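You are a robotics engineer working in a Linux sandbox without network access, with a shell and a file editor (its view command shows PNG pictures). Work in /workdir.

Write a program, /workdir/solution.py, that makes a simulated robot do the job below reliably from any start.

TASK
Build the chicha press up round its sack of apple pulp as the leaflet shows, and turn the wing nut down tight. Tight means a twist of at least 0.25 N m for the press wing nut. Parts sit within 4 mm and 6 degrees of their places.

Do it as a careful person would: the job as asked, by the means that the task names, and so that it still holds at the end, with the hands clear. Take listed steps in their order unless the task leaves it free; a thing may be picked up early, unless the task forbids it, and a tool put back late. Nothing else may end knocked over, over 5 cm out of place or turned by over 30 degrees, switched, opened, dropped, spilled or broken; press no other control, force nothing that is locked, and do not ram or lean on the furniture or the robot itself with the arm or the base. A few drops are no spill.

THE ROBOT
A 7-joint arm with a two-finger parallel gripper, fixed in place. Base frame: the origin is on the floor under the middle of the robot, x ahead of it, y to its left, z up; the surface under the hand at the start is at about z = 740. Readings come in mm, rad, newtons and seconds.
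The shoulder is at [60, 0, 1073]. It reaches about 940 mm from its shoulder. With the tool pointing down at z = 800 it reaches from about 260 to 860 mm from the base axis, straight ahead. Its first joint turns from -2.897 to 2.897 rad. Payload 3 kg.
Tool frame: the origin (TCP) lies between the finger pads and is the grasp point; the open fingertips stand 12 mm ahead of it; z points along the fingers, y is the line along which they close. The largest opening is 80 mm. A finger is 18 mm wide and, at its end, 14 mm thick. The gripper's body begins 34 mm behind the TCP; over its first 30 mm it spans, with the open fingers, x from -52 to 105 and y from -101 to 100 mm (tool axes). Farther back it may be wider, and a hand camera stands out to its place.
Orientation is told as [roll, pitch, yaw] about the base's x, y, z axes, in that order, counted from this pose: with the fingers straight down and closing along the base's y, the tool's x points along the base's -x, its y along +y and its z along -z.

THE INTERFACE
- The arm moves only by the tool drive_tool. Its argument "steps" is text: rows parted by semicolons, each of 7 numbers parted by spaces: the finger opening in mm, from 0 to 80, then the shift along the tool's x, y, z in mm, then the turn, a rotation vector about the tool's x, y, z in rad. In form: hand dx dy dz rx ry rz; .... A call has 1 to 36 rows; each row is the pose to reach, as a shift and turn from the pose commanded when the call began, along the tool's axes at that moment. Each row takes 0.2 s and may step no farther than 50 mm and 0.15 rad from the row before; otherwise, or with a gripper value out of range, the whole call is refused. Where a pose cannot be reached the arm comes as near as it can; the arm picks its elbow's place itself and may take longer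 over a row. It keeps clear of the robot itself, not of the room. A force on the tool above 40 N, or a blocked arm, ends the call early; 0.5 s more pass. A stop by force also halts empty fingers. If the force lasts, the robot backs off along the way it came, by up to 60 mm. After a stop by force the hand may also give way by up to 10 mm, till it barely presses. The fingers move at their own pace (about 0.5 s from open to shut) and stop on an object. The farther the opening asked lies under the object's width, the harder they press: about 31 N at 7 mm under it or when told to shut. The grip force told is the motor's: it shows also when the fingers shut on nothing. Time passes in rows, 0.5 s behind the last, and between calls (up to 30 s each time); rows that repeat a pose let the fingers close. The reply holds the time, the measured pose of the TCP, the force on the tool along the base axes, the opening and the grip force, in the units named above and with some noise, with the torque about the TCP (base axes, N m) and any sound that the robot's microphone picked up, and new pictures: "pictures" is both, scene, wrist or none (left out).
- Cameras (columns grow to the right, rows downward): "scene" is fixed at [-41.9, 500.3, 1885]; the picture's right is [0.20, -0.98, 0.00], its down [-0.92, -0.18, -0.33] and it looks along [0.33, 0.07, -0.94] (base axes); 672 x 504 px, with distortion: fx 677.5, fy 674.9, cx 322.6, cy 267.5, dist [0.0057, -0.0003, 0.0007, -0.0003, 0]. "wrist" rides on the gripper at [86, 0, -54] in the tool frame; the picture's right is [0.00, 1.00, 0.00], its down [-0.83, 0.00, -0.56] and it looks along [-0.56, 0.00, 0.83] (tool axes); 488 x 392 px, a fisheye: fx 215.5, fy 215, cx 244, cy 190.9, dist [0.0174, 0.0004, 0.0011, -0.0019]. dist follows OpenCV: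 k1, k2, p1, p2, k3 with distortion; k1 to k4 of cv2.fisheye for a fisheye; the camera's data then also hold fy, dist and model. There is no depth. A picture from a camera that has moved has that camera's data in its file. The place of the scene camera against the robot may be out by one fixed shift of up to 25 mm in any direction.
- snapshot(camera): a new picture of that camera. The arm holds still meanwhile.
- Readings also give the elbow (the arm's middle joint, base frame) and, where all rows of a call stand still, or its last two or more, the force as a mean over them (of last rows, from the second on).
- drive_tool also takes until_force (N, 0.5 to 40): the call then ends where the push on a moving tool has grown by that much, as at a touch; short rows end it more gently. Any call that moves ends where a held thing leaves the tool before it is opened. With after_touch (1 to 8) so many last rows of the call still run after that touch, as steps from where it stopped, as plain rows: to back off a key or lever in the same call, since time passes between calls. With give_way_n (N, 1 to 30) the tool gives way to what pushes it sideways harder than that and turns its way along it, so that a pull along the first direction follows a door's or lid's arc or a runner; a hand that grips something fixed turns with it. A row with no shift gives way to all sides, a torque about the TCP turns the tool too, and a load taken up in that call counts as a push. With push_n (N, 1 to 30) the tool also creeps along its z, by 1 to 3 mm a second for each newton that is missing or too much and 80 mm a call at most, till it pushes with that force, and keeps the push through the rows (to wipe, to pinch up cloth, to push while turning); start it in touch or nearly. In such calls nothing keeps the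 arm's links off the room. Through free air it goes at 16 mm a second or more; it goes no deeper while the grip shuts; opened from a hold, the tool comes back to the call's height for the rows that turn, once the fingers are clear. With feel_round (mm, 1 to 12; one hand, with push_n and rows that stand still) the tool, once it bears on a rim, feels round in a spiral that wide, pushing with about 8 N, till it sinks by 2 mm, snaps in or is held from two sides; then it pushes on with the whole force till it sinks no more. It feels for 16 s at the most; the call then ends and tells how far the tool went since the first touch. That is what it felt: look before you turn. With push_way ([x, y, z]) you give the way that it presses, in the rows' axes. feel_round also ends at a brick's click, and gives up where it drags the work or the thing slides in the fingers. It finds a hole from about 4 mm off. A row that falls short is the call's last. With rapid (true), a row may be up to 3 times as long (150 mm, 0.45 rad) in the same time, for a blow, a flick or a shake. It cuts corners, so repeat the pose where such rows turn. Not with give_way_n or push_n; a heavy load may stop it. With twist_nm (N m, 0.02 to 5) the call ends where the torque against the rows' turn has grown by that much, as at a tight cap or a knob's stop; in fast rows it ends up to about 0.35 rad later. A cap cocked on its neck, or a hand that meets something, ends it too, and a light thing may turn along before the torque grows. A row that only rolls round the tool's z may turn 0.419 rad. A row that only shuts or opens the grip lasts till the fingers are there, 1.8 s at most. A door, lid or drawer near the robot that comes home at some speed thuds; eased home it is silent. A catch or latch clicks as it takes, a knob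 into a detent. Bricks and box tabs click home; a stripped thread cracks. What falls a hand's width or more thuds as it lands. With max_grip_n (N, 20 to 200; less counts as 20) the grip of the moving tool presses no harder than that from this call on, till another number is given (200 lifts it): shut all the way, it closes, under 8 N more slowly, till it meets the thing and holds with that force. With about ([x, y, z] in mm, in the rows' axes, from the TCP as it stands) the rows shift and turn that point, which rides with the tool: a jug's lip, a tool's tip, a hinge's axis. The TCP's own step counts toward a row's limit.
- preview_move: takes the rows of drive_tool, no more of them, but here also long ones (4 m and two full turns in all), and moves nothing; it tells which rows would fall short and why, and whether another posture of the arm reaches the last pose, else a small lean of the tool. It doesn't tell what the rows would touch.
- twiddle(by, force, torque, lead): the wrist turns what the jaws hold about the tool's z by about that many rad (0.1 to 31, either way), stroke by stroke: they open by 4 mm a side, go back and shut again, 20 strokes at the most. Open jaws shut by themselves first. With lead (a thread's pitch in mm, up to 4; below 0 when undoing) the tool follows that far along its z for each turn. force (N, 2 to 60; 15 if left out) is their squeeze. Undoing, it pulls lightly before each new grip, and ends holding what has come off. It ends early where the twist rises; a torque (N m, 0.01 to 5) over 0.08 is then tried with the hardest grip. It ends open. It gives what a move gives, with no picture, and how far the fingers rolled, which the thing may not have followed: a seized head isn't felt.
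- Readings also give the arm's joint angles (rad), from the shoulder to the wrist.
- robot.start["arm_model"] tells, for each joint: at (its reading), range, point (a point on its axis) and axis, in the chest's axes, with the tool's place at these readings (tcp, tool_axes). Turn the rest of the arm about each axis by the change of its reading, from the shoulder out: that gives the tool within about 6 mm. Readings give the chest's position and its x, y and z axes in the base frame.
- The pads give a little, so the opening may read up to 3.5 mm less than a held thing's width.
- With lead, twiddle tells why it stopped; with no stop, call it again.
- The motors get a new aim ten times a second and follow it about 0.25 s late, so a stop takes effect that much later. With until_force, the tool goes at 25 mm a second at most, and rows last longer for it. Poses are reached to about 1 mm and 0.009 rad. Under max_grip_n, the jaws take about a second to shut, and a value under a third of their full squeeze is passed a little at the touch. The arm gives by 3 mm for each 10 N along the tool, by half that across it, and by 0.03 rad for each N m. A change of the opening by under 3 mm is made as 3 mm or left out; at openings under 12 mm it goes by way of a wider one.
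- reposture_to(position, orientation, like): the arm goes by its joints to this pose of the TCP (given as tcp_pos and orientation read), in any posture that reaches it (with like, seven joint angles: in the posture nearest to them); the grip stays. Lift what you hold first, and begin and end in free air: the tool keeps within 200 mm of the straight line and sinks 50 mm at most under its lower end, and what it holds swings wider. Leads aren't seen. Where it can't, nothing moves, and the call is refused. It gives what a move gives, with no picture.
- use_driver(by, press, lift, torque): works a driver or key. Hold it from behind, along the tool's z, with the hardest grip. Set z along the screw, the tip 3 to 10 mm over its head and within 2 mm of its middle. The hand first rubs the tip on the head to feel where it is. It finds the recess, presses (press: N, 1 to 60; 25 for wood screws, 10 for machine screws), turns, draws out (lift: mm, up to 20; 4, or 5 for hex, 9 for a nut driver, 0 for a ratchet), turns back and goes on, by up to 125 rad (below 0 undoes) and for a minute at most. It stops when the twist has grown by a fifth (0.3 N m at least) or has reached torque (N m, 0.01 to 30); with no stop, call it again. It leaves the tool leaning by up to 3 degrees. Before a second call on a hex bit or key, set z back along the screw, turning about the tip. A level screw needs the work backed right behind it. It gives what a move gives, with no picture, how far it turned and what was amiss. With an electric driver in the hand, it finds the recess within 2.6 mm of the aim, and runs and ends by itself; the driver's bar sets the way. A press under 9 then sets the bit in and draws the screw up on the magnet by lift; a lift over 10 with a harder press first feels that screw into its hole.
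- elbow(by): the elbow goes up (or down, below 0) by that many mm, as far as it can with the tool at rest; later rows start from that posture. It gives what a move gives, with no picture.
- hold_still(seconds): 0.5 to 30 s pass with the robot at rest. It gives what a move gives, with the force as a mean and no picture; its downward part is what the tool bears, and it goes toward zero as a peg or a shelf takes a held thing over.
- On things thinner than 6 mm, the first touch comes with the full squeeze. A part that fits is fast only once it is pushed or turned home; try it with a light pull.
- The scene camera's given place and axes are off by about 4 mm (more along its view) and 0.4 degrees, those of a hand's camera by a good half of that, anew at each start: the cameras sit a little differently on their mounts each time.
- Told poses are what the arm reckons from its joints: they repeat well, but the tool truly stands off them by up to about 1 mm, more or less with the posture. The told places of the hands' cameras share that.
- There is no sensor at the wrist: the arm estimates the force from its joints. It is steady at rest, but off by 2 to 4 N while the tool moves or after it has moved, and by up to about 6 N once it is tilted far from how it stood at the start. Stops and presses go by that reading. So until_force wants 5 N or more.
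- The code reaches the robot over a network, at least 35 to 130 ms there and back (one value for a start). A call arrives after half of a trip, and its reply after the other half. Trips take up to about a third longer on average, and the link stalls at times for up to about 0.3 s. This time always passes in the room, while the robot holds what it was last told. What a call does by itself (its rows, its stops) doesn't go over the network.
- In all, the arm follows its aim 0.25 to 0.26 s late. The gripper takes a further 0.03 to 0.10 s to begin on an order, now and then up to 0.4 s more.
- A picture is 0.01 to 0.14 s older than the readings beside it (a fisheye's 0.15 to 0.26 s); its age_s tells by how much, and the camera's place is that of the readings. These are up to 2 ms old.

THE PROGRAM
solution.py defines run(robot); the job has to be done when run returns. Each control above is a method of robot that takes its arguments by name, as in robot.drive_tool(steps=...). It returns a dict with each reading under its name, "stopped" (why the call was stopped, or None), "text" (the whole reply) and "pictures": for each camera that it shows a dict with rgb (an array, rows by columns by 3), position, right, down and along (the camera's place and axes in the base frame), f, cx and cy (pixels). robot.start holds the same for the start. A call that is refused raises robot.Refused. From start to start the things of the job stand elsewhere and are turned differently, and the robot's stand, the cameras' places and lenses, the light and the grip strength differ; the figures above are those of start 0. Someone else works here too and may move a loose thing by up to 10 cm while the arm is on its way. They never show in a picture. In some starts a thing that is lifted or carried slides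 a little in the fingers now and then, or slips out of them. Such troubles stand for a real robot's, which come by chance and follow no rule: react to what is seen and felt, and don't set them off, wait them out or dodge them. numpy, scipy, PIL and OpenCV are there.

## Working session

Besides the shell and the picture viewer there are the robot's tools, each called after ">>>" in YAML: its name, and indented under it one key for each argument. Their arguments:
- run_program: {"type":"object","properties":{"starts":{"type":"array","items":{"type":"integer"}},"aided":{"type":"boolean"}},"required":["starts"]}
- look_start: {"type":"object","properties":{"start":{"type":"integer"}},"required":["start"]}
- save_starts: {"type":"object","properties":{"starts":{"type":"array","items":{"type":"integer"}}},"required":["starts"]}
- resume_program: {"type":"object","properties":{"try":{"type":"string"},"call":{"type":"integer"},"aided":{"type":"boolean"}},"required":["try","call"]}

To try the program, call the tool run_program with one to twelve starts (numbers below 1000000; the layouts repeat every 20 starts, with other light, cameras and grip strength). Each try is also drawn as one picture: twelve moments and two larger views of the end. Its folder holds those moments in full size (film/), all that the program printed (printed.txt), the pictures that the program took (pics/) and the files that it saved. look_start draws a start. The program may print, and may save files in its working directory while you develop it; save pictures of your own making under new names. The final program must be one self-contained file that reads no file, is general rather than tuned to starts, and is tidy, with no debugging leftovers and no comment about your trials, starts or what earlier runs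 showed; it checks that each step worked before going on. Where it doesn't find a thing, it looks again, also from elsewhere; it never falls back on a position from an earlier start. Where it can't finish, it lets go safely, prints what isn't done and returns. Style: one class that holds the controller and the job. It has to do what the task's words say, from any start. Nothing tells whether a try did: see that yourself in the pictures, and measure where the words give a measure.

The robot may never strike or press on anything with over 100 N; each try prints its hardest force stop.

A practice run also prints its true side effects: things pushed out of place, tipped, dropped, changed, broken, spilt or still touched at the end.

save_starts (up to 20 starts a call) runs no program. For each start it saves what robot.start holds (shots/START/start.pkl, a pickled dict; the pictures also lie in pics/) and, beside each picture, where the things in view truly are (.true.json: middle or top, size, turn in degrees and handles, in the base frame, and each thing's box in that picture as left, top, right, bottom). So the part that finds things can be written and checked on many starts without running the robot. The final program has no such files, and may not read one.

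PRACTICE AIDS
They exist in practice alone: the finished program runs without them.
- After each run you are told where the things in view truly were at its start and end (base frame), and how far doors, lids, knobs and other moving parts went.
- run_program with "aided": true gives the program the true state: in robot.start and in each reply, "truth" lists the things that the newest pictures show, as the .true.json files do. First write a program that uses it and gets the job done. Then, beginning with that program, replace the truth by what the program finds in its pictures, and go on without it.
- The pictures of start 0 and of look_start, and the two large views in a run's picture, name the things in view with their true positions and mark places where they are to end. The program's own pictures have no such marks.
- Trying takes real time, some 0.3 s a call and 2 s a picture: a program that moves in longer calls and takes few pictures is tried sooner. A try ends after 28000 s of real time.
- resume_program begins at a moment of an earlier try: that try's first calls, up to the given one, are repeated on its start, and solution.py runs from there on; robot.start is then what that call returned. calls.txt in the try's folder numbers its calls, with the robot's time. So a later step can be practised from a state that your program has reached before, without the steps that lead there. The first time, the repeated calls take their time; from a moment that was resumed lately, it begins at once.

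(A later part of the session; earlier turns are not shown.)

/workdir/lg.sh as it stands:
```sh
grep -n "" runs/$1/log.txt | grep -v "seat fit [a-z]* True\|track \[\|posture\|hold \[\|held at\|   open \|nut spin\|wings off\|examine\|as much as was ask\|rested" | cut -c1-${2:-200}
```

>>> run_program:
  starts: [60,88,111,113,114,116,117,118,109,112,103,107]
  aided: true

```text
start 60: the program ran to its end; ended at 1331 s after 665 calls; force stops 0; side effects: none; picture: runs/028_start60/film.png
truly, at the start (base frame, mm): oak stave middle [205.0, 477.0, 797.0], turned -48.0 degrees; oak stave middle [403.0, 654.0, 797.0], turned -103.0 degrees; oak stave middle [273.0, 801.0, 797.0], turned -46.0 degrees; oak stave middle [312.0, 705.0, 797.0], turned -132.0 degrees; oak stave middle [433.0, 579.0, 797.0], turned -78.0 degrees; oak stave middle [226.0, 760.0, 797.0], turned 136.0 degrees; oak stave middle [167.0, 357.0, 797.0], turned 107.0 degrees; oak stave middle [369.0, 690.0, 797.0], turned -172.0 degrees; oak stave middle [172.0, 428.0, 757.0], turned 44.0 degrees; oak stave middle [157.0, 839.0, 797.0], turned -129.0 degrees; iron hoop middle [692.0, 358.0, 749.0], turned 15.0 degrees; half plate middle [300.0, 341.0, 755.0], turned -81.0 degrees; press block middle [545.0, 474.0, 762.0], turned -73.0 degrees; half plate middle [392.0, 191.0, 755.0], turned 124.0 degrees; press block middle [420.0, 410.0, 762.0], turned 161.0 degrees; thrust washer middle [188.0, 418.0, 746.0], turned 127.0 degrees
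truly, at the end (base frame, mm): oak stave middle [268.0, 524.0, 847.0], turned 63.0 degrees; oak stave middle [335.0, 558.0, 847.0], turned -9.0 degrees; oak stave middle [280.0, 450.0, 847.0], turned -45.0 degrees; oak stave middle [296.0, 552.0, 847.0], turned 27.0 degrees; oak stave middle [262.0, 485.0, 847.0], turned 99.0 degrees; oak stave middle [388.0, 505.0, 847.0], turned -81.0 degrees; oak stave middle [370.0, 540.0, 847.0], turned -45.0 degrees; oak stave middle [354.0, 438.0, 847.0], turned 27.0 degrees; oak stave middle [316.0, 433.0, 847.0], turned -9.0 degrees; iron hoop middle [324.0, 495.0, 898.0], turned -46.0 degrees; half plate middle [345.0, 515.0, 880.0], turned -45.0 degrees; press block middle [340.0, 481.0, 911.0], turned 135.0 degrees; half plate middle [306.0, 477.0, 880.0], turned 135.0 degrees; press block middle [310.0, 510.0, 911.0], turned 134.0 degrees; thrust washer middle [325.0, 494.0, 940.0], turned -123.0 degrees; press wing nut middle [325.0, 495.0, 960.0], turned -85.0 degrees
Trying again: the arm did not get to its goal (stopped in row 18: the held thing left the tool; the commanded pose is now the measured one).
Trying again: the arm did not get to its goal (stopped in row 10: the held thing left the tool; the commanded pose is now the measured one).
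Trying again: the plate is not where it was.
The wing nut is tight. All parts are in place.

start 88: the program ran to its end; ended at 1287 s after 632 calls; force stops 1, the hardest at 40 N; side effects: none; picture: runs/028_start88/film.png
truly, at the start (base frame, mm): oak stave middle [237.0, 519.0, 797.0], turned -82.0 degrees; oak stave middle [377.0, 761.0, 797.0], turned 3.0 degrees; oak stave middle [266.0, 340.0, 797.0], turned -51.0 degrees; oak stave middle [37.0, 542.0, 797.0], turned 85.0 degrees; oak stave middle [379.0, 666.0, 797.0], turned 93.0 degrees; oak stave middle [284.0, 772.0, 797.0], turned -129.0 degrees; oak stave middle [323.0, 804.0, 797.0], turned 16.0 degrees; oak stave middle [154.0, 420.0, 797.0], turned 169.0 degrees; oak stave middle [58.0, 653.0, 797.0], turned 42.0 degrees; oak stave middle [133.0, 725.0, 797.0], turned 148.0 degrees; iron hoop middle [698.0, 242.0, 749.0], turned 39.0 degrees; half plate middle [475.0, 185.0, 755.0], turned 36.0 degrees; press block middle [626.0, 545.0, 762.0], turned 141.0 degrees; half plate middle [571.0, 111.0, 755.0], turned -55.0 degrees; press block middle [636.0, 408.0, 762.0], turned 71.0 degrees; thrust washer middle [301.0, 397.0, 746.0], turned -82.0 degrees
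truly, at the end (base frame, mm): oak stave middle [459.0, 505.0, 847.0], turned 99.0 degrees; oak stave middle [406.0, 558.0, 847.0], turned -9.0 degrees; oak stave middle [351.0, 450.0, 847.0], turned -45.0 degrees; oak stave middle [440.0, 540.0, 847.0], turned 135.0 degrees; oak stave middle [453.0, 466.0, 847.0], turned 63.0 degrees; oak stave middle [386.0, 433.0, 847.0], turned -9.0 degrees; iron hoop middle [395.0, 495.0, 898.0], turned 30.0 degrees; half plate middle [377.0, 476.0, 880.0], turned 135.0 degrees; press block middle [383.0, 511.0, 911.0], turned 135.0 degrees; half plate middle [416.0, 516.0, 880.0], turned -45.0 degrees; press block middle [411.0, 480.0, 911.0], turned 135.0 degrees; thrust washer middle [397.0, 496.0, 940.0], turned 2.0 degrees; press wing nut middle [396.0, 495.0, 960.0], turned 95.0 degrees; stave rack middle [233.0, 615.0, 753.0], turned -45.0 degrees; stave rack middle [169.0, 679.0, 753.0], turned -45.0 degrees; leaflet middle [481.0, 868.0, 873.0], turned -46.0 degrees
Trying again: the arm did not get to its goal (stopped in row 8: the held thing left the tool; the commanded pose is now the measured one).
Trying again: the block did not get through (stopped in row 5: the held thing left the tool; the commanded pose is now the measured one).
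The wing nut is tight. All parts are in place.

start 111: the program ran to its end; ended at 1373 s after 682 calls; force stops 0; side effects: none; picture: runs/028_start111/film.png
truly, at the start (base frame, mm): oak stave middle [604.0, 45.0, 797.0], turned -43.0 degrees; oak stave middle [878.0, -151.0, 797.0], turned -16.0 degrees; oak stave middle [550.0, -377.0, 797.0], turned 136.0 degrees; oak stave middle [446.0, -132.0, 797.0], turned 43.0 degrees; oak stave middle [717.0, -206.0, 797.0], turned 31.0 degrees; oak stave middle [653.0, -136.0, 797.0], turned -44.0 degrees; oak stave middle [870.0, -12.0, 797.0], turned 19.0 degrees; oak stave middle [803.0, -140.0, 797.0], turned -45.0 degrees; oak stave middle [505.0, -129.0, 797.0], turned -4.0 degrees; oak stave middle [516.0, -6.0, 797.0], turned 54.0 degrees; iron hoop middle [387.0, -680.0, 749.0], turned -101.0 degrees; half plate middle [326.0, -265.0, 755.0], turned -12.0 degrees; press block middle [263.0, -362.0, 762.0], turned 137.0 degrees; half plate middle [425.0, -334.0, 755.0], turned -118.0 degrees; press block middle [448.0, -505.0, 762.0], turned -115.0 degrees; thrust washer middle [740.0, -286.0, 746.0], turned -133.0 degrees
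truly, at the end (base frame, mm): oak stave middle [520.0, -209.0, 848.0], turned -135.0 degrees; oak stave middle [503.0, -245.0, 847.0], turned 81.0 degrees; oak stave middle [595.0, -198.0, 847.0], turned -27.0 degrees; oak stave middle [537.0, -311.0, 847.0], turned 153.0 degrees; oak stave middle [611.0, -299.0, 847.0], turned -135.0 degrees; oak stave middle [629.0, -264.0, 847.0], turned 81.0 degrees; oak stave middle [509.0, -284.0, 847.0], turned 118.0 degrees; oak stave middle [556.0, -191.0, 848.0], turned -170.0 degrees; oak stave middle [622.0, -225.0, 847.0], turned -63.0 degrees; oak stave middle [576.0, -317.0, 847.0], turned -171.0 degrees; iron hoop middle [565.0, -254.0, 899.0], turned -93.0 degrees; half plate middle [546.0, -235.0, 880.0], turned 45.0 degrees; press block middle [551.0, -268.0, 911.0], turned 45.0 degrees; half plate middle [586.0, -275.0, 880.0], turned -135.0 degrees; press block middle [580.0, -239.0, 911.0], turned -135.0 degrees; thrust washer middle [566.0, -253.0, 940.0], turned 137.0 degrees
Trying again: the stave did not get through (stopped in row 4: the held thing left the tool; the commanded pose is now the measured one).
Trying again: the stave did not get through (stopped in row 4: the held thing left the tool; the commanded pose is now the measured one).
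The wing nut is tight. All parts are in place.

start 113: the program ran to its end; ended at 1856 s after 824 calls; force stops 0; side effects: none; picture: runs/028_start113/film.png
truly, at the start (base frame, mm): oak stave middle [701.0, 191.0, 797.0], turned 136.0 degrees; oak stave middle [360.0, -112.0, 809.0], turned -53.0 degrees; oak stave middle [383.0, 102.0, 753.0], turned 69.0 degrees; oak stave middle [319.0, 301.0, 797.0], turned 16.0 degrees; oak stave middle [497.0, -225.0, 745.0], turned -177.0 degrees; oak stave middle [298.0, -41.0, 797.0], turned 39.0 degrees; oak stave middle [460.0, 350.0, 797.0], turned 26.0 degrees; oak stave middle [640.0, 18.0, 797.0], turned -103.0 degrees; oak stave middle [588.0, 79.0, 797.0], turned -68.0 degrees; oak stave middle [694.0, -43.0, 797.0], turned 76.0 degrees; iron hoop middle [617.0, -439.0, 749.0], turned 84.0 degrees; half plate middle [350.0, 53.0, 755.0], turned 58.0 degrees; press block middle [652.0, -124.0, 762.0], turned -135.0 degrees; half plate middle [449.0, -410.0, 755.0], turned -36.0 degrees; press block middle [561.0, -236.0, 762.0], turned -31.0 degrees; thrust washer middle [369.0, -129.0, 746.0], turned -48.0 degrees
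truly, at the end (base frame, mm): oak stave middle [479.0, 8.0, 847.0], turned 55.0 degrees; oak stave middle [594.0, -30.0, 847.0], turned -90.0 degrees; oak stave middle [478.0, -68.0, 847.0], turned -54.0 degrees; oak stave middle [581.0, -67.0, 847.0], turned 54.0 degrees; oak stave middle [466.0, -30.0, 847.0], turned -91.0 degrees; oak stave middle [550.0, 30.0, 847.0], turned -18.0 degrees; oak stave middle [581.0, 7.0, 848.0], turned 126.0 degrees; iron hoop middle [531.0, -29.0, 899.0], turned -28.0 degrees; half plate middle [559.0, -30.0, 880.0], turned -90.0 degrees; press block middle [530.0, -9.0, 911.0], turned 90.0 degrees; half plate middle [502.0, -30.0, 880.0], turned 90.0 degrees; press block middle [529.0, -51.0, 911.0], turned -91.0 degrees; thrust washer middle [530.0, -30.0, 940.0], turned 81.0 degrees; press wing nut middle [530.0, -30.0, 960.0], turned -147.0 degrees; stave rack middle [500.0, 170.0, 753.0], turned -90.0 degrees; stave rack middle [500.0, 260.0, 753.0], turned -90.0 degrees
Trying again: the arm did not get to its goal (stopped in row 14: the held thing left the tool; the commanded pose is now the measured one).
Trying again: the fingers did not close on the stave.
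Trying again: the arm did not get to its goal (stopped in row 14: the held thing left the tool; the commanded pose is now the measured one).
Trying again: the block did not get through (stopped in row 5: the held thing left the tool; the commanded pose is now the measured one).
Trying again: the washer is not where it was.
Trying again: the fingers met something on their way to the washer.
The wing nut is tight. All parts are in place.

start 114: the program ran to its end; ended at 1262 s after 614 calls; force stops 3, the hardest at 40 N; side effects: none; picture: runs/028_start114/film.png
truly, at the start (base frame, mm): oak stave middle [402.0, 243.0, 797.0], turned -93.0 degrees; oak stave middle [510.0, 561.0, 797.0], turned -101.0 degrees; oak stave middle [215.0, 524.0, 797.0], turned 134.0 degrees; oak stave middle [563.0, 494.0, 797.0], turned 16.0 degrees; oak stave middle [420.0, 653.0, 797.0], turned 117.0 degrees; oak stave middle [444.0, 461.0, 797.0], turned -118.0 degrees; oak stave middle [347.0, 424.0, 777.0], turned 47.0 degrees; oak stave middle [375.0, 400.0, 774.0], turned -121.0 degrees; oak stave middle [589.0, 552.0, 797.0], turned 162.0 degrees; oak stave middle [614.0, 466.0, 797.0], turned -42.0 degrees; iron hoop middle [861.0, 169.0, 749.0], turned -37.0 degrees; half plate middle [543.0, 161.0, 755.0], turned -161.0 degrees; press block middle [680.0, 422.0, 762.0], turned 143.0 degrees; half plate middle [733.0, -63.0, 755.0], turned -27.0 degrees; press block middle [620.0, 19.0, 762.0], turned -103.0 degrees; thrust washer middle [438.0, 238.0, 746.0], turned -42.0 degrees
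truly, at the end (base frame, mm): oak stave middle [583.0, 398.0, 847.0], turned 135.0 degrees; oak stave middle [474.0, 344.0, 847.0], turned -81.0 degrees; oak stave middle [527.0, 291.0, 847.0], turned 171.0 degrees; oak stave middle [492.0, 309.0, 847.0], turned 135.0 degrees; oak stave middle [594.0, 325.0, 847.0], turned 63.0 degrees; oak stave middle [600.0, 364.0, 847.0], turned -81.0 degrees; iron hoop middle [537.0, 353.0, 899.0], turned 1.0 degrees; half plate middle [518.0, 334.0, 880.0], turned 135.0 degrees; press block middle [522.0, 368.0, 911.0], turned 135.0 degrees; half plate middle [558.0, 374.0, 880.0], turned -45.0 degrees; press block middle [552.0, 338.0, 911.0], turned -45.0 degrees; thrust washer middle [537.0, 353.0, 940.0], turned 32.0 degrees; press wing nut middle [537.0, 354.0, 960.0], turned -112.0 degrees; stave rack middle [375.0, 474.0, 753.0], turned -45.0 degrees; stave rack middle [311.0, 538.0, 753.0], turned -45.0 degrees
Trying again: the fingers did not close on the stave.
Trying again: the arm did not get to its goal (stopped in row 13: the arm was blocked; the commanded pose is now the measured one).
Trying again: the arm did not get to its goal (stopped in row 6: the force on the tool passed its limit at 40 N (the readings are from after the stop); the commanded pose is now the measured one).
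Trying again: the arm did not get to its goal (stopped in row 6: the arm was blocked; the commanded pose is now the measured one).
Trying again: the arm did not get to its goal (stopped in row 7: the force on the tool passed its limit at 40 N (the readings are from after the stop); the commanded pose is now the measured one).
Trying again: the arm did not get to its goal (stopped in row 4: the arm was blocked; the commanded pose is now the measured one).
Trying again: the arm did not get to its goal (stopped in row 4: the arm was blocked; the commanded pose is now the measured one).
Trying again: the arm did not get to its goal (stopped in row 8: the arm was blocked (forearm on something outside); the commanded pose is now the measured one).
The wing nut is tight. All parts are in place.

start 116: the program ran to its end; ended at 1241 s after 602 calls; force stops 1, the hardest at 40 N; side effects: none; picture: runs/028_start116/film.png
truly, at the start (base frame, mm): oak stave middle [198.0, 468.0, 797.0], turned 80.0 degrees; oak stave middle [464.0, 624.0, 797.0], turned 70.0 degrees; oak stave middle [360.0, 650.0, 797.0], turned -141.0 degrees; oak stave middle [438.0, 406.0, 797.0], turned -154.0 degrees; oak stave middle [233.0, 368.0, 797.0], turned 122.0 degrees; oak stave middle [280.0, 231.0, 797.0], turned -135.0 degrees; oak stave middle [329.0, 380.0, 797.0], turned -177.0 degrees; oak stave middle [499.0, 374.0, 797.0], turned 69.0 degrees; oak stave middle [232.0, 308.0, 797.0], turned -52.0 degrees; oak stave middle [588.0, 506.0, 797.0], turned 139.0 degrees; iron hoop middle [592.0, -63.0, 749.0], turned 25.0 degrees; half plate middle [259.0, 32.0, 755.0], turned -3.0 degrees; press block middle [603.0, 272.0, 762.0], turned 113.0 degrees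; half plate middle [373.0, -97.0, 755.0], turned 170.0 degrees; press block middle [602.0, 184.0, 762.0], turned 75.0 degrees; thrust washer middle [507.0, 93.0, 746.0], turned 38.0 degrees
truly, at the end (base frame, mm): oak stave middle [378.0, 232.0, 848.0], turned 126.0 degrees; oak stave middle [410.0, 210.0, 847.0], turned 162.0 degrees; oak stave middle [450.0, 330.0, 847.0], turned -18.0 degrees; oak stave middle [378.0, 307.0, 847.0], turned -126.0 degrees; oak stave middle [494.0, 270.0, 847.0], turned 90.0 degrees; oak stave middle [481.0, 307.0, 847.0], turned -54.0 degrees; oak stave middle [410.0, 330.0, 847.0], turned -162.0 degrees; oak stave middle [366.0, 270.0, 847.0], turned -89.0 degrees; iron hoop middle [429.0, 270.0, 899.0], turned 64.0 degrees; half plate middle [459.0, 270.0, 880.0], turned -90.0 degrees; press block middle [430.0, 291.0, 911.0], turned 90.0 degrees; half plate middle [402.0, 270.0, 880.0], turned 90.0 degrees; press block middle [429.0, 248.0, 911.0], turned 90.0 degrees; thrust washer middle [430.0, 269.0, 940.0], turned 148.0 degrees; press wing nut middle [430.0, 270.0, 960.0], turned -110.0 degrees; stave rack middle [400.0, 470.0, 753.0], turned -90.0 degrees
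The wing nut is tight. All parts are in place.

start 117: the program ran to its end; ended at 1156 s after 560 calls; force stops 0; side effects: none; picture: runs/028_start117/film.png
truly, at the start (base frame, mm): oak stave middle [614.0, 589.0, 797.0], turned 133.0 degrees; oak stave middle [713.0, 433.0, 797.0], turned -136.0 degrees; oak stave middle [453.0, 132.0, 797.0], turned -133.0 degrees; oak stave middle [422.0, 244.0, 797.0], turned -12.0 degrees; oak stave middle [670.0, 595.0, 797.0], turned 113.0 degrees; oak stave middle [719.0, 323.0, 797.0], turned 76.0 degrees; oak stave middle [475.0, 328.0, 797.0], turned -74.0 degrees; oak stave middle [708.0, 532.0, 797.0], turned -31.0 degrees; oak stave middle [371.0, 480.0, 797.0], turned 66.0 degrees; oak stave middle [733.0, 256.0, 797.0], turned -11.0 degrees; iron hoop middle [682.0, -218.0, 749.0], turned 20.0 degrees; half plate middle [432.0, 16.0, 755.0], turned 21.0 degrees; press block middle [704.0, 134.0, 762.0], turned 127.0 degrees; half plate middle [381.0, -257.0, 755.0], turned 118.0 degrees; press block middle [740.0, -40.0, 762.0], turned -40.0 degrees; thrust washer middle [377.0, 177.0, 746.0], turned -37.0 degrees
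truly, at the end (base frame, mm): oak stave middle [560.0, 159.0, 847.0], turned 162.0 degrees; oak stave middle [529.0, 257.0, 847.0], turned -126.0 degrees; oak stave middle [644.0, 220.0, 847.0], turned 90.0 degrees; oak stave middle [631.0, 183.0, 847.0], turned 53.0 degrees; oak stave middle [529.0, 182.0, 847.0], turned -54.0 degrees; oak stave middle [518.0, 220.0, 848.0], turned 90.0 degrees; oak stave middle [631.0, 257.0, 847.0], turned 126.0 degrees; iron hoop middle [580.0, 219.0, 899.0], turned 63.0 degrees; half plate middle [553.0, 220.0, 880.0], turned 90.0 degrees; press block middle [579.0, 241.0, 911.0], turned 90.0 degrees; half plate middle [608.0, 221.0, 880.0], turned -90.0 degrees; press block middle [581.0, 199.0, 911.0], turned 90.0 degrees; thrust washer middle [580.0, 220.0, 940.0], turned 67.0 degrees; press wing nut middle [580.0, 220.0, 960.0], turned -123.0 degrees; stave rack middle [550.0, 420.0, 753.0], turned -90.0 degrees; stave rack middle [550.0, 510.0, 753.0], turned -90.0 degrees
The wing nut is tight. All parts are in place.

start 118: the program ran to its end; ended at 1198 s after 598 calls; force stops 0; side effects: none; picture: runs/028_start118/film.png
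truly, at the start (base frame, mm): oak stave middle [322.0, 330.0, 797.0], turned 161.0 degrees; oak stave middle [638.0, 668.0, 797.0], turned -98.0 degrees; oak stave middle [581.0, 666.0, 797.0], turned 34.0 degrees; oak stave middle [340.0, 583.0, 797.0], turned 51.0 degrees; oak stave middle [347.0, 528.0, 797.0], turned 144.0 degrees; oak stave middle [399.0, 267.0, 797.0], turned -74.0 degrees; oak stave middle [313.0, 441.0, 797.0], turned 84.0 degrees; oak stave middle [341.0, 683.0, 797.0], turned -116.0 degrees; oak stave middle [415.0, 430.0, 797.0], turned -145.0 degrees; oak stave middle [669.0, 480.0, 797.0], turned -120.0 degrees; iron hoop middle [579.0, 6.0, 749.0], turned -95.0 degrees; half plate middle [378.0, 134.0, 755.0], turned -45.0 degrees; press block middle [713.0, 54.0, 762.0], turned -25.0 degrees; half plate middle [347.0, -66.0, 755.0], turned -51.0 degrees; press block middle [742.0, 296.0, 762.0], turned -110.0 degrees; thrust washer middle [586.0, 146.0, 746.0], turned -115.0 degrees
truly, at the end (base frame, mm): oak stave middle [510.0, 259.0, 847.0], turned -18.0 degrees; oak stave middle [467.0, 320.0, 847.0], turned -89.0 degrees; oak stave middle [478.0, 357.0, 847.0], turned 54.0 degrees; oak stave middle [510.0, 380.0, 847.0], turned 18.0 degrees; oak stave middle [582.0, 282.0, 847.0], turned -126.0 degrees; oak stave middle [550.0, 259.0, 847.0], turned -161.0 degrees; oak stave middle [550.0, 380.0, 848.0], turned 162.0 degrees; iron hoop middle [528.0, 320.0, 899.0], turned -59.0 degrees; half plate middle [502.0, 320.0, 880.0], turned 90.0 degrees; press block middle [530.0, 298.0, 911.0], turned 90.0 degrees; half plate middle [558.0, 320.0, 880.0], turned -90.0 degrees; press block middle [530.0, 341.0, 911.0], turned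 -90.0 degrees; thrust washer middle [530.0, 320.0, 940.0], turned -95.0 degrees; press wing nut middle [530.0, 320.0, 960.0], turned -109.0 degrees; stave rack middle [496.0, 512.0, 753.0], turned -92.0 degrees; stave rack middle [500.0, 610.0, 753.0], turned -90.0 degrees
The wing nut is tight. All parts are in place.

start 109: the program ran to its end; ended at 1638 s after 735 calls; force stops 1, the hardest at 40 N; side effects: none; picture: runs/028_start109/film.png
truly, at the start (base frame, mm): oak stave middle [353.0, -404.0, 784.0], turned -90.0 degrees; oak stave middle [443.0, -456.0, 797.0], turned 51.0 degrees; oak stave middle [374.0, -309.0, 797.0], turned 146.0 degrees; oak stave middle [555.0, -339.0, 797.0], turned 160.0 degrees; oak stave middle [640.0, -682.0, 797.0], turned 116.0 degrees; oak stave middle [436.0, -660.0, 797.0], turned 96.0 degrees; oak stave middle [439.0, -352.0, 797.0], turned 3.0 degrees; oak stave middle [691.0, -569.0, 797.0], turned 86.0 degrees; oak stave middle [464.0, -531.0, 797.0], turned 92.0 degrees; oak stave middle [409.0, -378.0, 745.0], turned -155.0 degrees; iron hoop middle [-135.0, -608.0, 749.0], turned 78.0 degrees; half plate middle [200.0, -381.0, 755.0], turned -175.0 degrees; press block middle [301.0, -688.0, 762.0], turned -99.0 degrees; half plate middle [94.0, -587.0, 755.0], turned 88.0 degrees; press block middle [186.0, -697.0, 762.0], turned -62.0 degrees; thrust washer middle [21.0, -371.0, 746.0], turned 44.0 degrees
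truly, at the end (base frame, mm): oak stave middle [260.0, -510.0, 847.0], turned -108.0 degrees; oak stave middle [358.0, -478.0, 847.0], turned 144.0 degrees; oak stave middle [320.0, -465.0, 848.0], turned -179.0 degrees; oak stave middle [358.0, -581.0, 847.0], turned -144.0 degrees; oak stave middle [320.0, -593.0, 847.0], turned -180.0 degrees; oak stave middle [282.0, -478.0, 848.0], turned 36.0 degrees; oak stave middle [260.0, -550.0, 847.0], turned -72.0 degrees; iron hoop middle [319.0, -530.0, 899.0], turned 130.0 degrees; half plate middle [320.0, -559.0, 880.0], turned -180.0 degrees; press block middle [298.0, -530.0, 911.0], turned 0.0 degrees; half plate middle [320.0, -502.0, 880.0], turned 0.0 degrees; press block middle [341.0, -529.0, 911.0], turned 0.0 degrees; thrust washer middle [319.0, -529.0, 940.0], turned -130.0 degrees; press wing nut middle [320.0, -530.0, 960.0], turned 147.0 degrees; stave rack middle [520.0, -500.0, 753.0], turned -180.0 degrees; stave rack middle [610.0, -500.0, 753.0], turned -180.0 degrees
Trying again: the stave did not get through (stopped in row 4: the held thing left the tool; the commanded pose is now the measured one).
Trying again: the arm did not get to its goal (stopped in row 10: the held thing left the tool; the commanded pose is now the measured one).
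Trying again: the plate is not where it was.
Trying again: the fingers met something on their way to the plate.
Trying again: the fingers met something beside the block.
The wing nut is tight. All parts are in place.

start 112: the program ran to its end; ended at 1472 s after 673 calls; force stops 0; side effects: none; picture: runs/028_start112/film.png
truly, at the start (base frame, mm): oak stave middle [85.0, 628.0, 797.0], turned 130.0 degrees; oak stave middle [175.0, 330.0, 797.0], turned 45.0 degrees; oak stave middle [238.0, 350.0, 797.0], turned 59.0 degrees; oak stave middle [64.0, 448.0, 797.0], turned 55.0 degrees; oak stave middle [392.0, 568.0, 797.0], turned 174.0 degrees; oak stave middle [199.0, 423.0, 797.0], turned 88.0 degrees; oak stave middle [254.0, 769.0, 797.0], turned -144.0 degrees; oak stave middle [339.0, 552.0, 797.0], turned 138.0 degrees; oak stave middle [233.0, 454.0, 797.0], turned 105.0 degrees; oak stave middle [23.0, 525.0, 797.0], turned 79.0 degrees; iron hoop middle [722.0, 220.0, 749.0], turned 42.0 degrees; half plate middle [396.0, 254.0, 755.0], turned 163.0 degrees; press block middle [566.0, 450.0, 762.0], turned -139.0 degrees; half plate middle [603.0, 30.0, 755.0], turned -28.0 degrees; press block middle [485.0, 346.0, 762.0], turned -48.0 degrees; thrust washer middle [453.0, 134.0, 746.0], turned 76.0 degrees
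truly, at the end (base frame, mm): oak stave middle [351.0, 379.0, 847.0], turned 135.0 degrees; oak stave middle [406.0, 487.0, 847.0], turned -9.0 degrees; oak stave middle [441.0, 469.0, 847.0], turned -45.0 degrees; oak stave middle [386.0, 361.0, 847.0], turned 171.0 degrees; oak stave middle [453.0, 395.0, 848.0], turned 63.0 degrees; iron hoop middle [396.0, 422.0, 899.0], turned -30.0 degrees; half plate middle [376.0, 404.0, 880.0], turned 135.0 degrees; press block middle [382.0, 439.0, 911.0], turned -45.0 degrees; half plate middle [416.0, 444.0, 880.0], turned -45.0 degrees; press block middle [411.0, 410.0, 911.0], turned 135.0 degrees; thrust washer middle [397.0, 423.0, 940.0], turned 41.0 degrees; press wing nut middle [396.0, 424.0, 960.0], turned -97.0 degrees; stave rack middle [233.0, 544.0, 753.0], turned -45.0 degrees; leaflet middle [471.0, 765.0, 873.0], turned -43.0 degrees; stave rack middle [170.0, 608.0, 753.0], turned -45.0 degrees
Trying again: the arm did not get to its goal (stopped in row 9: the held thing left the tool; the commanded pose is now the measured one).
Trying again: the fingers met something beside the block.
The wing nut is tight. All parts are in place.

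start 103: the program ran to its end; ended at 1172 s after 580 calls; force stops 0; side effects: none; picture: runs/028_start103/film.png
truly, at the start (base frame, mm): oak stave middle [271.0, 569.0, 797.0], turned 157.0 degrees; oak stave middle [424.0, 367.0, 797.0], turned -166.0 degrees; oak stave middle [642.0, 562.0, 797.0], turned -4.0 degrees; oak stave middle [256.0, 492.0, 797.0], turned 133.0 degrees; oak stave middle [637.0, 398.0, 797.0], turned 19.0 degrees; oak stave middle [254.0, 357.0, 797.0], turned 106.0 degrees; oak stave middle [240.0, 294.0, 797.0], turned -81.0 degrees; oak stave middle [265.0, 534.0, 797.0], turned 3.0 degrees; oak stave middle [334.0, 369.0, 797.0], turned -162.0 degrees; oak stave middle [406.0, 567.0, 797.0], turned 173.0 degrees; iron hoop middle [475.0, -158.0, 749.0], turned -79.0 degrees; half plate middle [464.0, 70.0, 755.0], turned -26.0 degrees; press block middle [693.0, -26.0, 762.0], turned 163.0 degrees; half plate middle [294.0, -238.0, 755.0], turned 84.0 degrees; press block middle [604.0, 97.0, 762.0], turned 138.0 degrees; thrust washer middle [321.0, 289.0, 746.0], turned 4.0 degrees
truly, at the end (base frame, mm): oak stave middle [461.0, 281.0, 847.0], turned 18.0 degrees; oak stave middle [429.0, 183.0, 847.0], turned -54.0 degrees; oak stave middle [429.0, 257.0, 847.0], turned -126.0 degrees; oak stave middle [531.0, 257.0, 847.0], turned 126.0 degrees; oak stave middle [532.0, 182.0, 848.0], turned -126.0 degrees; oak stave middle [544.0, 220.0, 848.0], turned 91.0 degrees; oak stave middle [460.0, 159.0, 847.0], turned -18.0 degrees; oak stave middle [499.0, 280.0, 847.0], turned 163.0 degrees; oak stave middle [417.0, 220.0, 847.0], turned 90.0 degrees; iron hoop middle [480.0, 220.0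, 899.0], turned -70.0 degrees; half plate middle [453.0, 221.0, 880.0], turned 90.0 degrees; press block middle [480.0, 200.0, 911.0], turned 91.0 degrees; half plate middle [509.0, 220.0, 880.0], turned -90.0 degrees; press block middle [479.0, 241.0, 911.0], turned 90.0 degrees; thrust washer middle [480.0, 220.0, 940.0], turned 140.0 degrees; press wing nut middle [480.0, 220.0, 960.0], turned -122.0 degrees
The wing nut is tight. All parts are in place.

start 107: the program ran to its end; ended at 1152 s after 564 calls; force stops 0; side effects: none; picture: runs/028_start107/film.png
truly, at the start (base frame, mm): oak stave middle [268.0, 343.0, 797.0], turned -154.0 degrees; oak stave middle [315.0, 295.0, 797.0], turned -19.0 degrees; oak stave middle [345.0, 390.0, 797.0], turned -41.0 degrees; oak stave middle [636.0, 601.0, 797.0], turned -111.0 degrees; oak stave middle [587.0, 227.0, 797.0], turned 90.0 degrees; oak stave middle [253.0, 559.0, 797.0], turned 177.0 degrees; oak stave middle [273.0, 603.0, 797.0], turned 62.0 degrees; oak stave middle [412.0, 611.0, 797.0], turned 178.0 degrees; oak stave middle [645.0, 467.0, 797.0], turned 20.0 degrees; oak stave middle [569.0, 391.0, 797.0], turned -128.0 degrees; iron hoop middle [614.0, -134.0, 749.0], turned 2.0 degrees; half plate middle [316.0, 172.0, 755.0], turned 134.0 degrees; press block middle [557.0, 29.0, 762.0], turned 40.0 degrees; half plate middle [444.0, -149.0, 755.0], turned 117.0 degrees; press block middle [645.0, 77.0, 762.0], turned 24.0 degrees; thrust washer middle [699.0, 252.0, 746.0], turned -42.0 degrees
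truly, at the end (base frame, mm): oak stave middle [532.0, 233.0, 847.0], turned -126.0 degrees; oak stave middle [531.0, 308.0, 847.0], turned 126.0 degrees; oak stave middle [543.0, 270.0, 847.0], turned -90.0 degrees; oak stave middle [429.0, 233.0, 847.0], turned -54.0 degrees; oak stave middle [460.0, 331.0, 848.0], turned -161.0 degrees; oak stave middle [461.0, 210.0, 847.0], turned 162.0 degrees; oak stave middle [500.0, 210.0, 847.0], turned 18.0 degrees; oak stave middle [416.0, 270.0, 847.0], turned 90.0 degrees; oak stave middle [429.0, 308.0, 847.0], turned -126.0 degrees; oak stave middle [500.0, 331.0, 848.0], turned -18.0 degrees; iron hoop middle [479.0, 271.0, 899.0], turned 37.0 degrees; half plate middle [452.0, 270.0, 880.0], turned 90.0 degrees; press block middle [481.0, 291.0, 911.0], turned -90.0 degrees; half plate middle [508.0, 270.0, 880.0], turned -90.0 degrees; press block middle [482.0, 249.0, 911.0], turned -90.0 degrees; thrust washer middle [480.0, 270.0, 940.0], turned 81.0 degrees
Trying again: the plate is not where it was.
The wing nut is tight. All parts are in place.
```

```bash
cd /workdir && cat o1.txt | cut -c1-260; bash lg.sh 028_start114 220 | grep -v "  nut \|   put True\|seated, calls" | head -120
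```

```text
0 55s 0 13 13 13 13 13 13 13 f s11(t59 w32 d13) 1 0 plate PARK(1 w14 t0,0 z1 5s) p4(t4 w18 d0) 0 0 0 0
1 41s 0 13 13 13 13 13 13 s11(t30 w32 d11) 13 13 1 0 0 0 0 0 0
2 45s 0 13 13 13 13 13 11 s9(t45 w11 d0) 13 13 1 0 0 0 block PARK(3 w22 t0,0 z1 5s) b1(t0 w22 d0) 0 0
3 39s 0 13 13 13 13 13 13 13 13 13 1 0 p9(t0 w18 d0) 0 0 0 nut PARK(15 w36 t19,19 z1 0s) n0(t0 w36 d0)
4 178s 0 13 13 13 13 13 13 13 13 13 1 0 0 0 0 0 0
5 98s s9(t30 w11 d9) 13 13 13 13 13 13 13 13 stave PARK(10 w32 t29,59 z1 3s) s5(t8 w32 d13) 1 0 0 0 0 0 0
6 91s 0 13 13 13 13 13 13 13 13 13 1 0 0 0 0 0 0
7 75s 0 13 13 13 13 13 13 f 13 13 1 p12(t0 w18 d0) 0 0 0 0 0
8 60s 0 13 13 13 11 f 11 13 13 13 1 0 0 0 0 w10(t30 w56 d0) nut PARK(14 w36 t1,0 z1 0s) n0(t0 w36 d0)
9 120s 0 13 13 13 13 13 s9(t45 w11 d0) 11 stave PARK(6 w11 t43,0 z1 10s) s5(t8 w32 d13) stave PARK(15 w32 t29,59 z1 3s) s5(t8 w32 d13) 1 0 0 0 block SHOVE([ 18. 109.] tilt 40 48s) b1(t0 w22 d0) 0 0
10 52s 0 13 13 13 13 13 13 13 13 stave PARK(3 w11 t0,0 z0 2s) s15(t59 w11 d8) 1 p9(t19 w18 d0) 0 0 0 0 0
11 63s 0 13 13 s12(t30 w11 d15) 13 13 13 13 f f 1 0 plate PARK(1 w14 t0,0 z1 7s) p4(t4 w18 d0) 0 0 0 0
12 139s 0 13 13 13 13 13 13 13 13 13 1 p8(t20 w18 d0) 0 0 block SHOVE([-105.   34.] tilt 47 60s) b1(t0 w22 d0) 0 0
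13 82s 0 13 13 13 11 13 13 13 stave PARK(14 w32 t31,59 z1 8s) s5(t8 w32 d13) stave PARK(4 w32 t15,14 z0 2s) stave PARK(11 w32 t30,59 z1 8s) s5(t8 w32 d13) 1 0 plate PARK(4 w18 t10,10 z1 3s) p4(t4 w18 d0) 0 0 0 0
14 61s 0 13 13 13 13 13 13 13 s9(t29 w32 d11) stave PARK(2 w32 t3,0 z0 4s) stave PARK(12 w32 t29,59 z1 9s) s5(t7 w32 d13) 1 0 0 0 0 0 0
15 39s 0 13 13 13 13 s10(t45 w11 d0) 13 13 13 stave PARK(15 w32 t59,59 z1 4s) s5(t7 w32 d13) 1 0 p11(t19 w18 d0) 0 0 0 0
16 40s 0 13 13 13 13 13 13 13 13 13 1 0 plate PARK(6 w14 t30,29 z1 1s) p4(t4 w18 d0) 0 0 0 nut PARK(15 w36 t20,20 z1 0s) n0(t0 w36 d0)
17 37s 0 13 13 13 13 13 13 13 13 11 1 0 0 0 0 0 0
18 34s 0 13 13 13 13 13 13 f s10(t45 w11 d7) 13 1 0 0 0 0 0 0
19 52s 0 13 13 13 13 13 13 13 13 13 1 0 0 0 0 0 0
5:press [536.7 353.8 740. ] -135.0 mount [ 1.  -0.9 -5.6] call 33
6: inspect [732.2 -63.3 755.5] before: missing stave:1 | low [('plate', 0.53, array([732., -63., 755.])), ('stave', 0.57, array([393., 392., 760.]))]
9:   -> missing stave:1 | low [('stave', 0.57, array([393., 392., 760.]))] call 42
10:   UNKNOWN stave (array([347., 424., 777.]), 'press frame', array([  84.3, -183.8,   37. ]), 47.0, 67)
11:   UNKNOWN stave (array([375., 400., 774.]), 'press frame', array([  81.5, -147.1,   34. ]), -121.0, 68)
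12: inspect [393.2 392.1 760.2] before: missing stave:1 | low [('stave', 0.57, array([393., 392., 760.]))]
13:   -> missing  | low [('stave', 0.68, array([374., 401., 776.])), ('stave', 0.64, array([347., 423., 779.]))] call 50
14:scanned, missing  | low [('stave', 0.68, array([374., 401., 776.])), ('stave', 0.64, array([347., 423., 779.]))] call 50 cpu 61
15:PICK stave [613.1 465.4 797.5]  cost 0.8 w32 open 45 tilt 8/8 drop 0 call 50 t 134.3 cpu 63
27:PICK stave [443.4 461.7 797.5]  cost 5.6 w32 open 45 tilt 15/15 drop 13 call 72 t 194.1 cpu 70
38:PICK stave [563.1 494.5 797.5]  cost 5.6 w32 open 45 tilt 15/15 drop 13 call 91 t 228.5 cpu 75
49:PICK stave [401.8 243.2 797.5]  cost 5.1 w32 open 45 tilt 8/8 drop 13 call 110 t 257.2 cpu 80
63:PICK stave [588.3 552.6 797.5]  cost 5.1 w32 open 45 tilt 8/8 drop 13 call 132 t 302.7 cpu 85
74:PICK stave [509.  560.6 797.5]  cost 5.1 w32 open 45 tilt 8/8 drop 13 call 154 t 339.6 cpu 90
85:PICK stave [419.9 652.6 797.5]  cost 5.1 w32 open 45 tilt 8/8 drop 13 call 174 t 375.2 cpu 95
96:PICK stave [214.7 523.9 797.5]  cost 5.1 w32 open 45 tilt 8/8 drop 13 call 191 t 404.4 cpu 99
107:PICK stave [374.3 400.6 776.1]  cost 12.5 w32 open 45 tilt 10/60 drop 8 call 208 t 433.9 cpu 102
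118:PICK stave [346.7 423.  779.1]  cost 7.6 w32 open 45 tilt 36/30 drop 11 call 226 t 467.4 cpu 107
122:  !! pick the fingers did not close on the stave | call 234
123:RECOVER held False 44.9 at [300.4 460.  800.4] call 234
124: inspect [300.4 460.  770. ] before: missing  | low [('stave', 0.64, array([344., 424., 780.]))]
126:   -> missing  | low [('stave', 0.8, array([343., 426., 774.]))] call 244
127:PICK stave [343.1 426.2 773.6]  cost 11.4 w32 open 45 tilt 30/60 drop 13 call 244 t 509.0 cpu 116
138:PICK hoop [860.8 168.1 749.5]  cost 5.9 w18 open 31 tilt 40/40 drop 1 call 263 t 551.6 cpu 122
143:     call 273 drive_tool stopped in row 13: the arm was blocked; the commanded pose is now the  [] F [0.5, 0.7, -3.3]
144:  !! travel the arm did not get to its goal (stopped in row 13: the arm was blocked; the commanded pose is now the measured one) | call 273
145:  !! put the arm did not get to its goal (stopped in row 13: the arm was blocked; the commanded pose is now the measured one) | call 273
146:RECOVER held True 17.8 at [734.1 214.9 833.8] call 273
147:  set aside call 274
148:     call 275 drive_tool stopped in row 6: the force on the tool passed its limit at 40 N (the  [] F [-1.1, 1.3, -5.0]
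149:  !! travel the arm did not get to its goal (stopped in row 6: the force on the tool passed its limit at 40 N (the readings are from after the stop); the commanded pose is now the measured one) | call 275
150:  !! put the arm did not get to its goal (stopped in row 6: the force on the tool passed its limit at 40 N (the readings are from after the stop); the commanded pose is now the measured one) | call 275
151:  !! set_aside the arm did not get to its goal (stopped in row 6: the force on the tool passed its limit at 40 N (the readings are from after the stop); the commanded pose is now the measured one) | call 275
152:  !! recover the arm did not get to its goal (stopped in row 6: the force on the tool passed its limit at 40 N (the readings are from after the stop); the commanded pose is now the measured one) | call 275
153:  !! recover the arm did not get to its goal (stopped in row 6: the force on the tool passed its limit at 40 N (the readings are from after the stop); the commanded pose is now the measured one) | call 275
154:RECOVER held True 17.8 at [733.2 208.1 835.5] call 275
155:  set aside call 276
156:     call 277 drive_tool stopped in row 6: the arm was blocked; the commanded pose is now the m [] F [1.1, 0.2, -4.4]
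157:  !! travel the arm did not get to its goal (stopped in row 6: the arm was blocked; the commanded pose is now the measured one) | call 277
158:  !! put the arm did not get to its goal (stopped in row 6: the arm was blocked; the commanded pose is now the measured one) | call 277
159:  !! set_aside the arm did not get to its goal (stopped in row 6: the arm was blocked; the commanded pose is now the measured one) | call 277
160:  !! recover the arm did not get to its goal (stopped in row 6: the arm was blocked; the commanded pose is now the measured one) | call 277
161:  !! recover the arm did not get to its goal (stopped in row 6: the arm was blocked; the commanded pose is now the measured one) | call 277
162:RECOVER held True 17.8 at [727.6 201.2 844.8] call 277
163:  set aside call 278
164:     call 279 drive_tool stopped in row 7: the force on the tool passed its limit at 40 N (the  [] F [-0.7, -0.4, -5.3]
165:  !! travel the arm did not get to its goal (stopped in row 7: the force on the tool passed its limit at 40 N (the readings are from after the stop); the commanded pose is now the measured one) | call 279
166:  !! put the arm did not get to its goal (stopped in row 7: the force on the tool passed its limit at 40 N (the readings are from after the stop); the commanded pose is now the measured one) | call 279
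167:  !! set_aside the arm did not get to its goal (stopped in row 7: the force on the tool passed its limit at 40 N (the readings are from after the stop); the commanded pose is now the measured one) | call 279
168:  !! recover the arm did not get to its goal (stopped in row 7: the force on the tool passed its limit at 40 N (the readings are from after the stop); the commanded pose is now the measured one) | call 279
169:  !! recover the arm did not get to its goal (stopped in row 7: the force on the tool passed its limit at 40 N (the readings are from after the stop); the commanded pose is now the measured one) | call 279
170:RECOVER held True 17.8 at [719.6 190.7 833.5] call 279
171:     call 280 drive_tool stopped in row 2: the arm was blocked; the commanded pose is now the m [] F [0.2, 0.7, -4.0]
172:  set aside call 280
173:     call 281 drive_tool stopped in row 4: the arm was blocked; the commanded pose is now the m [] F [-0.2, 1.5, -3.7]
174:  !! travel the arm did not get to its goal (stopped in row 4: the arm was blocked; the commanded pose is now the measured one) | call 281
175:  !! put the arm did not get to its goal (stopped in row 4: the arm was blocked; the commanded pose is now the measured one) | call 281
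176:  !! set_aside the arm did not get to its goal (stopped in row 4: the arm was blocked; the commanded pose is now the measured one) | call 281
177:  !! recover the arm did not get to its goal (stopped in row 4: the arm was blocked; the commanded pose is now the measured one) | call 281
178:  !! recover the arm did not get to its goal (stopped in row 4: the arm was blocked; the commanded pose is now the measured one) | call 281
179:RECOVER held True 17.8 at [718.9 191.2 837.1] call 281
180:     call 282 drive_tool stopped in row 2: the arm was blocked; the commanded pose is now the m [] F [0.1, 1.6, -4.4]
181:  set aside call 282
182:     call 283 drive_tool stopped in row 4: the arm was blocked; the commanded pose is now the m [] F [0.1, 2.8, -4.4]
183:  !! travel the arm did not get to its goal (stopped in row 4: the arm was blocked; the commanded pose is now the measured one) | call 283
184:  !! put the arm did not get to its goal (stopped in row 4: the arm was blocked; the commanded pose is now the measured one) | call 283
185:  !! set_aside the arm did not get to its goal (stopped in row 4: the arm was blocked; the commanded pose is now the measured one) | call 283
186:  !! recover the arm did not get to its goal (stopped in row 4: the arm was blocked; the commanded pose is now the measured one) | call 283
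187:  !! recover the arm did not get to its goal (stopped in row 4: the arm was blocked; the commanded pose is now the measured one) | call 283
188:RECOVER held True 17.8 at [717.6 188.7 838.5] call 283
189:     call 284 drive_tool stopped in row 2: the arm was blocked; the commanded pose is now the m [] F [-3.7, 10.8, -9.4]
190:  set aside call 284
191:     call 285 drive_tool stopped in row 8: the arm was blocked (forearm on something outside);  [] F [-1.0, 0.6, -3.3]
192:  !! travel the arm did not get to its goal (stopped in row 8: the arm was blocked (forearm on something outside); the commanded pose is now the measured one) | call 285
193:  !! put the arm did not get to its goal (stopped in row 8: the arm was blocked (forearm on something outside); the commanded pose is now the measured one) | call 285
194:  !! set_aside the arm did not get to its goal (stopped in row 8: the arm was blocked (forearm on something outside); the commanded pose is now the measured one) | call 285
195:  !! recover the arm did not get to its goal (stopped in row 8: the arm was blocked (forearm on something outside); the commanded pose is now the measured one) | call 285
196:  !! recover the arm did not get to its goal (stopped in row 8: the arm was blocked (forearm on something outside); the commanded pose is now the measured one) | call 285
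197:RECOVER held True 17.8 at [715.2 185.5 847.9] call 285
198:  set aside call 286
206: inspect [715.2 185.5 770. ] before: missing  | low []
208:   -> missing  | low [] call 303
211:PICK hoop [796.7 193.8 749.5]  cost 6.1 w18 open 31 tilt 40/40 drop 1 call 305 t 645.4 cpu 133
219: survey press 322
222:   centre hoop 1 off [-0.4 -0.7  0. ] -0.5 deg call 333  true [(' hoop', array([ 0.7, -0.1,  0.5]), 1.0, 0)]
223:   -> press: open 6 missing  | low [] call 333
225:PICK plate [542.4 160.6 755.5]  cost 4.4 w18 open 31 tilt 4/4 drop 0 call 333 t 696.4 cpu 137
236: survey press 353
240:   centre plate 1 off [-0.1  1.   0. ] -0.4 deg call 363  true [('plate', array([ 0.1,  0.1, -0.5]), 135.0, 0)]
241:   centre hoop 1 off [-0.2 -0.6  0. ] -0.1 deg call 363  true [(' hoop', array([ 0.6, -0.2,  0.5]), 1.0, 0)]
242:   -> press: open 5 missing  | low [] call 363
244:PICK plate [732.5 -62.5 755.5]  cost 4.4 w18 open 31 tilt 4/4 drop 0 call 363 t 751.1 cpu 140
247:     call 372 drive_tool stopped in row 1: the force on the tool passed its limit at 40 N (the  [] F [1.7, 1.7, -0.9]
254: survey press 382
259:   centre plate 1 off [-0.3  1.1  0. ] -0.4 deg call 392  true [('plate', array([ 0.3, -0. , -0.5]), 135.0, 0)]
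260:   centre plate 1 off [0.7 0.3 0. ] -0.1 deg call 392  true [('plate', array([ 0.9,  0.1, -0.5]), -45.0, 0)]
261:   centre hoop 1 off [-0.3 -0.7  0. ] -0.1 deg call 392  true [(' hoop', array([ 0.7, -0. ,  0.5]), 1.0, 0)]
262:   -> press: open 4 missing  | low [] call 392
264:PICK block [679.2 421.9 762.5]  cost 2.3 w22 open 35 tilt 0/0 drop 0 call 392 t 804.5 cpu 144
274: survey press 411
280:   centre block 1 off [ 0.1 -0.2  0. ] -0.0 deg call 422  true [(' hoop', array([ 15.1, -15.4, -12.5]), 1.0, 0), ('block', array([ 0.1, -0.4, -0.5]), 135.0, 0)]
281:   centre plate 1 off [0.5 0.6 0. ] -0.4 deg call 422  true [('plate', array([ 0.5, -0.5, -1.5]), 135.0, 0)]
282:   centre plate 1 off [0.9 0.2 0. ] -0.2 deg call 422  true [('plate', array([ 0.7,  0.2, -0.5]), -45.0, 0)]
283:   centre hoop 1 off [-0.2 -0.6  0. ] -0.2 deg call 422  true [(' hoop', array([ 0.5, -0.1,  0.5]), 1.0, 0), ('block', array([-14.5,  14.9,  12.5]), 135.0, 0)]
284:   -> press: open 3 missing  | low [] call 422
286:PICK block [619.2  18.2 762.5]  cost 0.5 w22 open 35 tilt 0/0 drop 0 call 422 t 856.1 cpu 146
296: survey press 440
303:   centre block 1 off [-0.5 -0.9  0. ] 0.1 deg call 450  true [(' hoop', array([-14.1,  14.9, -12.5]), 1.0, 0), ('block', array([ 0.9, -0.1, -0.5]), -45.0, 0)]
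304:   centre block 1 off [ 0.  -0.3  0. ] 0.0 deg call 450  true [(' hoop', array([ 15.2, -15.3, -12.5]), 1.0, 0), ('block', array([ 0.2, -0.3, -0.5]), 135.0, 0)]
305:   centre plate 1 off [0.3 0.9 0. ] -0.5 deg call 450  true [('plate', array([ 0.8, -0.8, -1.5]), 135.0, 0)]
306:   centre plate 1 off [0.9 0.1 0. ] -0.1 deg call 450  true [('plate', array([ 0.8,  0.2, -1.5]), -45.0, 0)]
307:   centre hoop 1 off [-0.2 -0.7  0. ] -0.2 deg call 450  true [(' hoop', array([ 0.6, -0. ,  0.5]), 1.0, 0), ('block', array([-14.4,  15. ,  12.5]), 135.0, 0)]
308:   -> press: open 2 missing  | low [] call 450
310:PICK washer [437.4 237.4 746. ]  cost 1.8 w56 open 69 tilt 10/10 drop 0 call 450 t 906.1 cpu 152
313:   way out [-30.   0.   0.]
322:PICK nut [714.5  83.9 754. ]  cost 0.0 w36 open 49 tilt 0/0 drop 0 call 466 t 941.5 cpu 154
338:     call 497 drive_tool stopped in row 8: the torque grew by the amount asked; the commanded p [] F [-0.3, 0.3, 1.5]
372:     call 585 drive_tool stopped in row 14: the torque grew by the amount asked; the commanded  [] F [0.3, 1.2, -0.7]
387:TIGHT 603 1243.2
390:   seat fit nut False [0.1 0.1 1.4] [ 0.6  0.1 -1.4] edges 0.48  true [('asher', array([  0.3,  -0.8, -20.8]), 32.0, 0)]
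```

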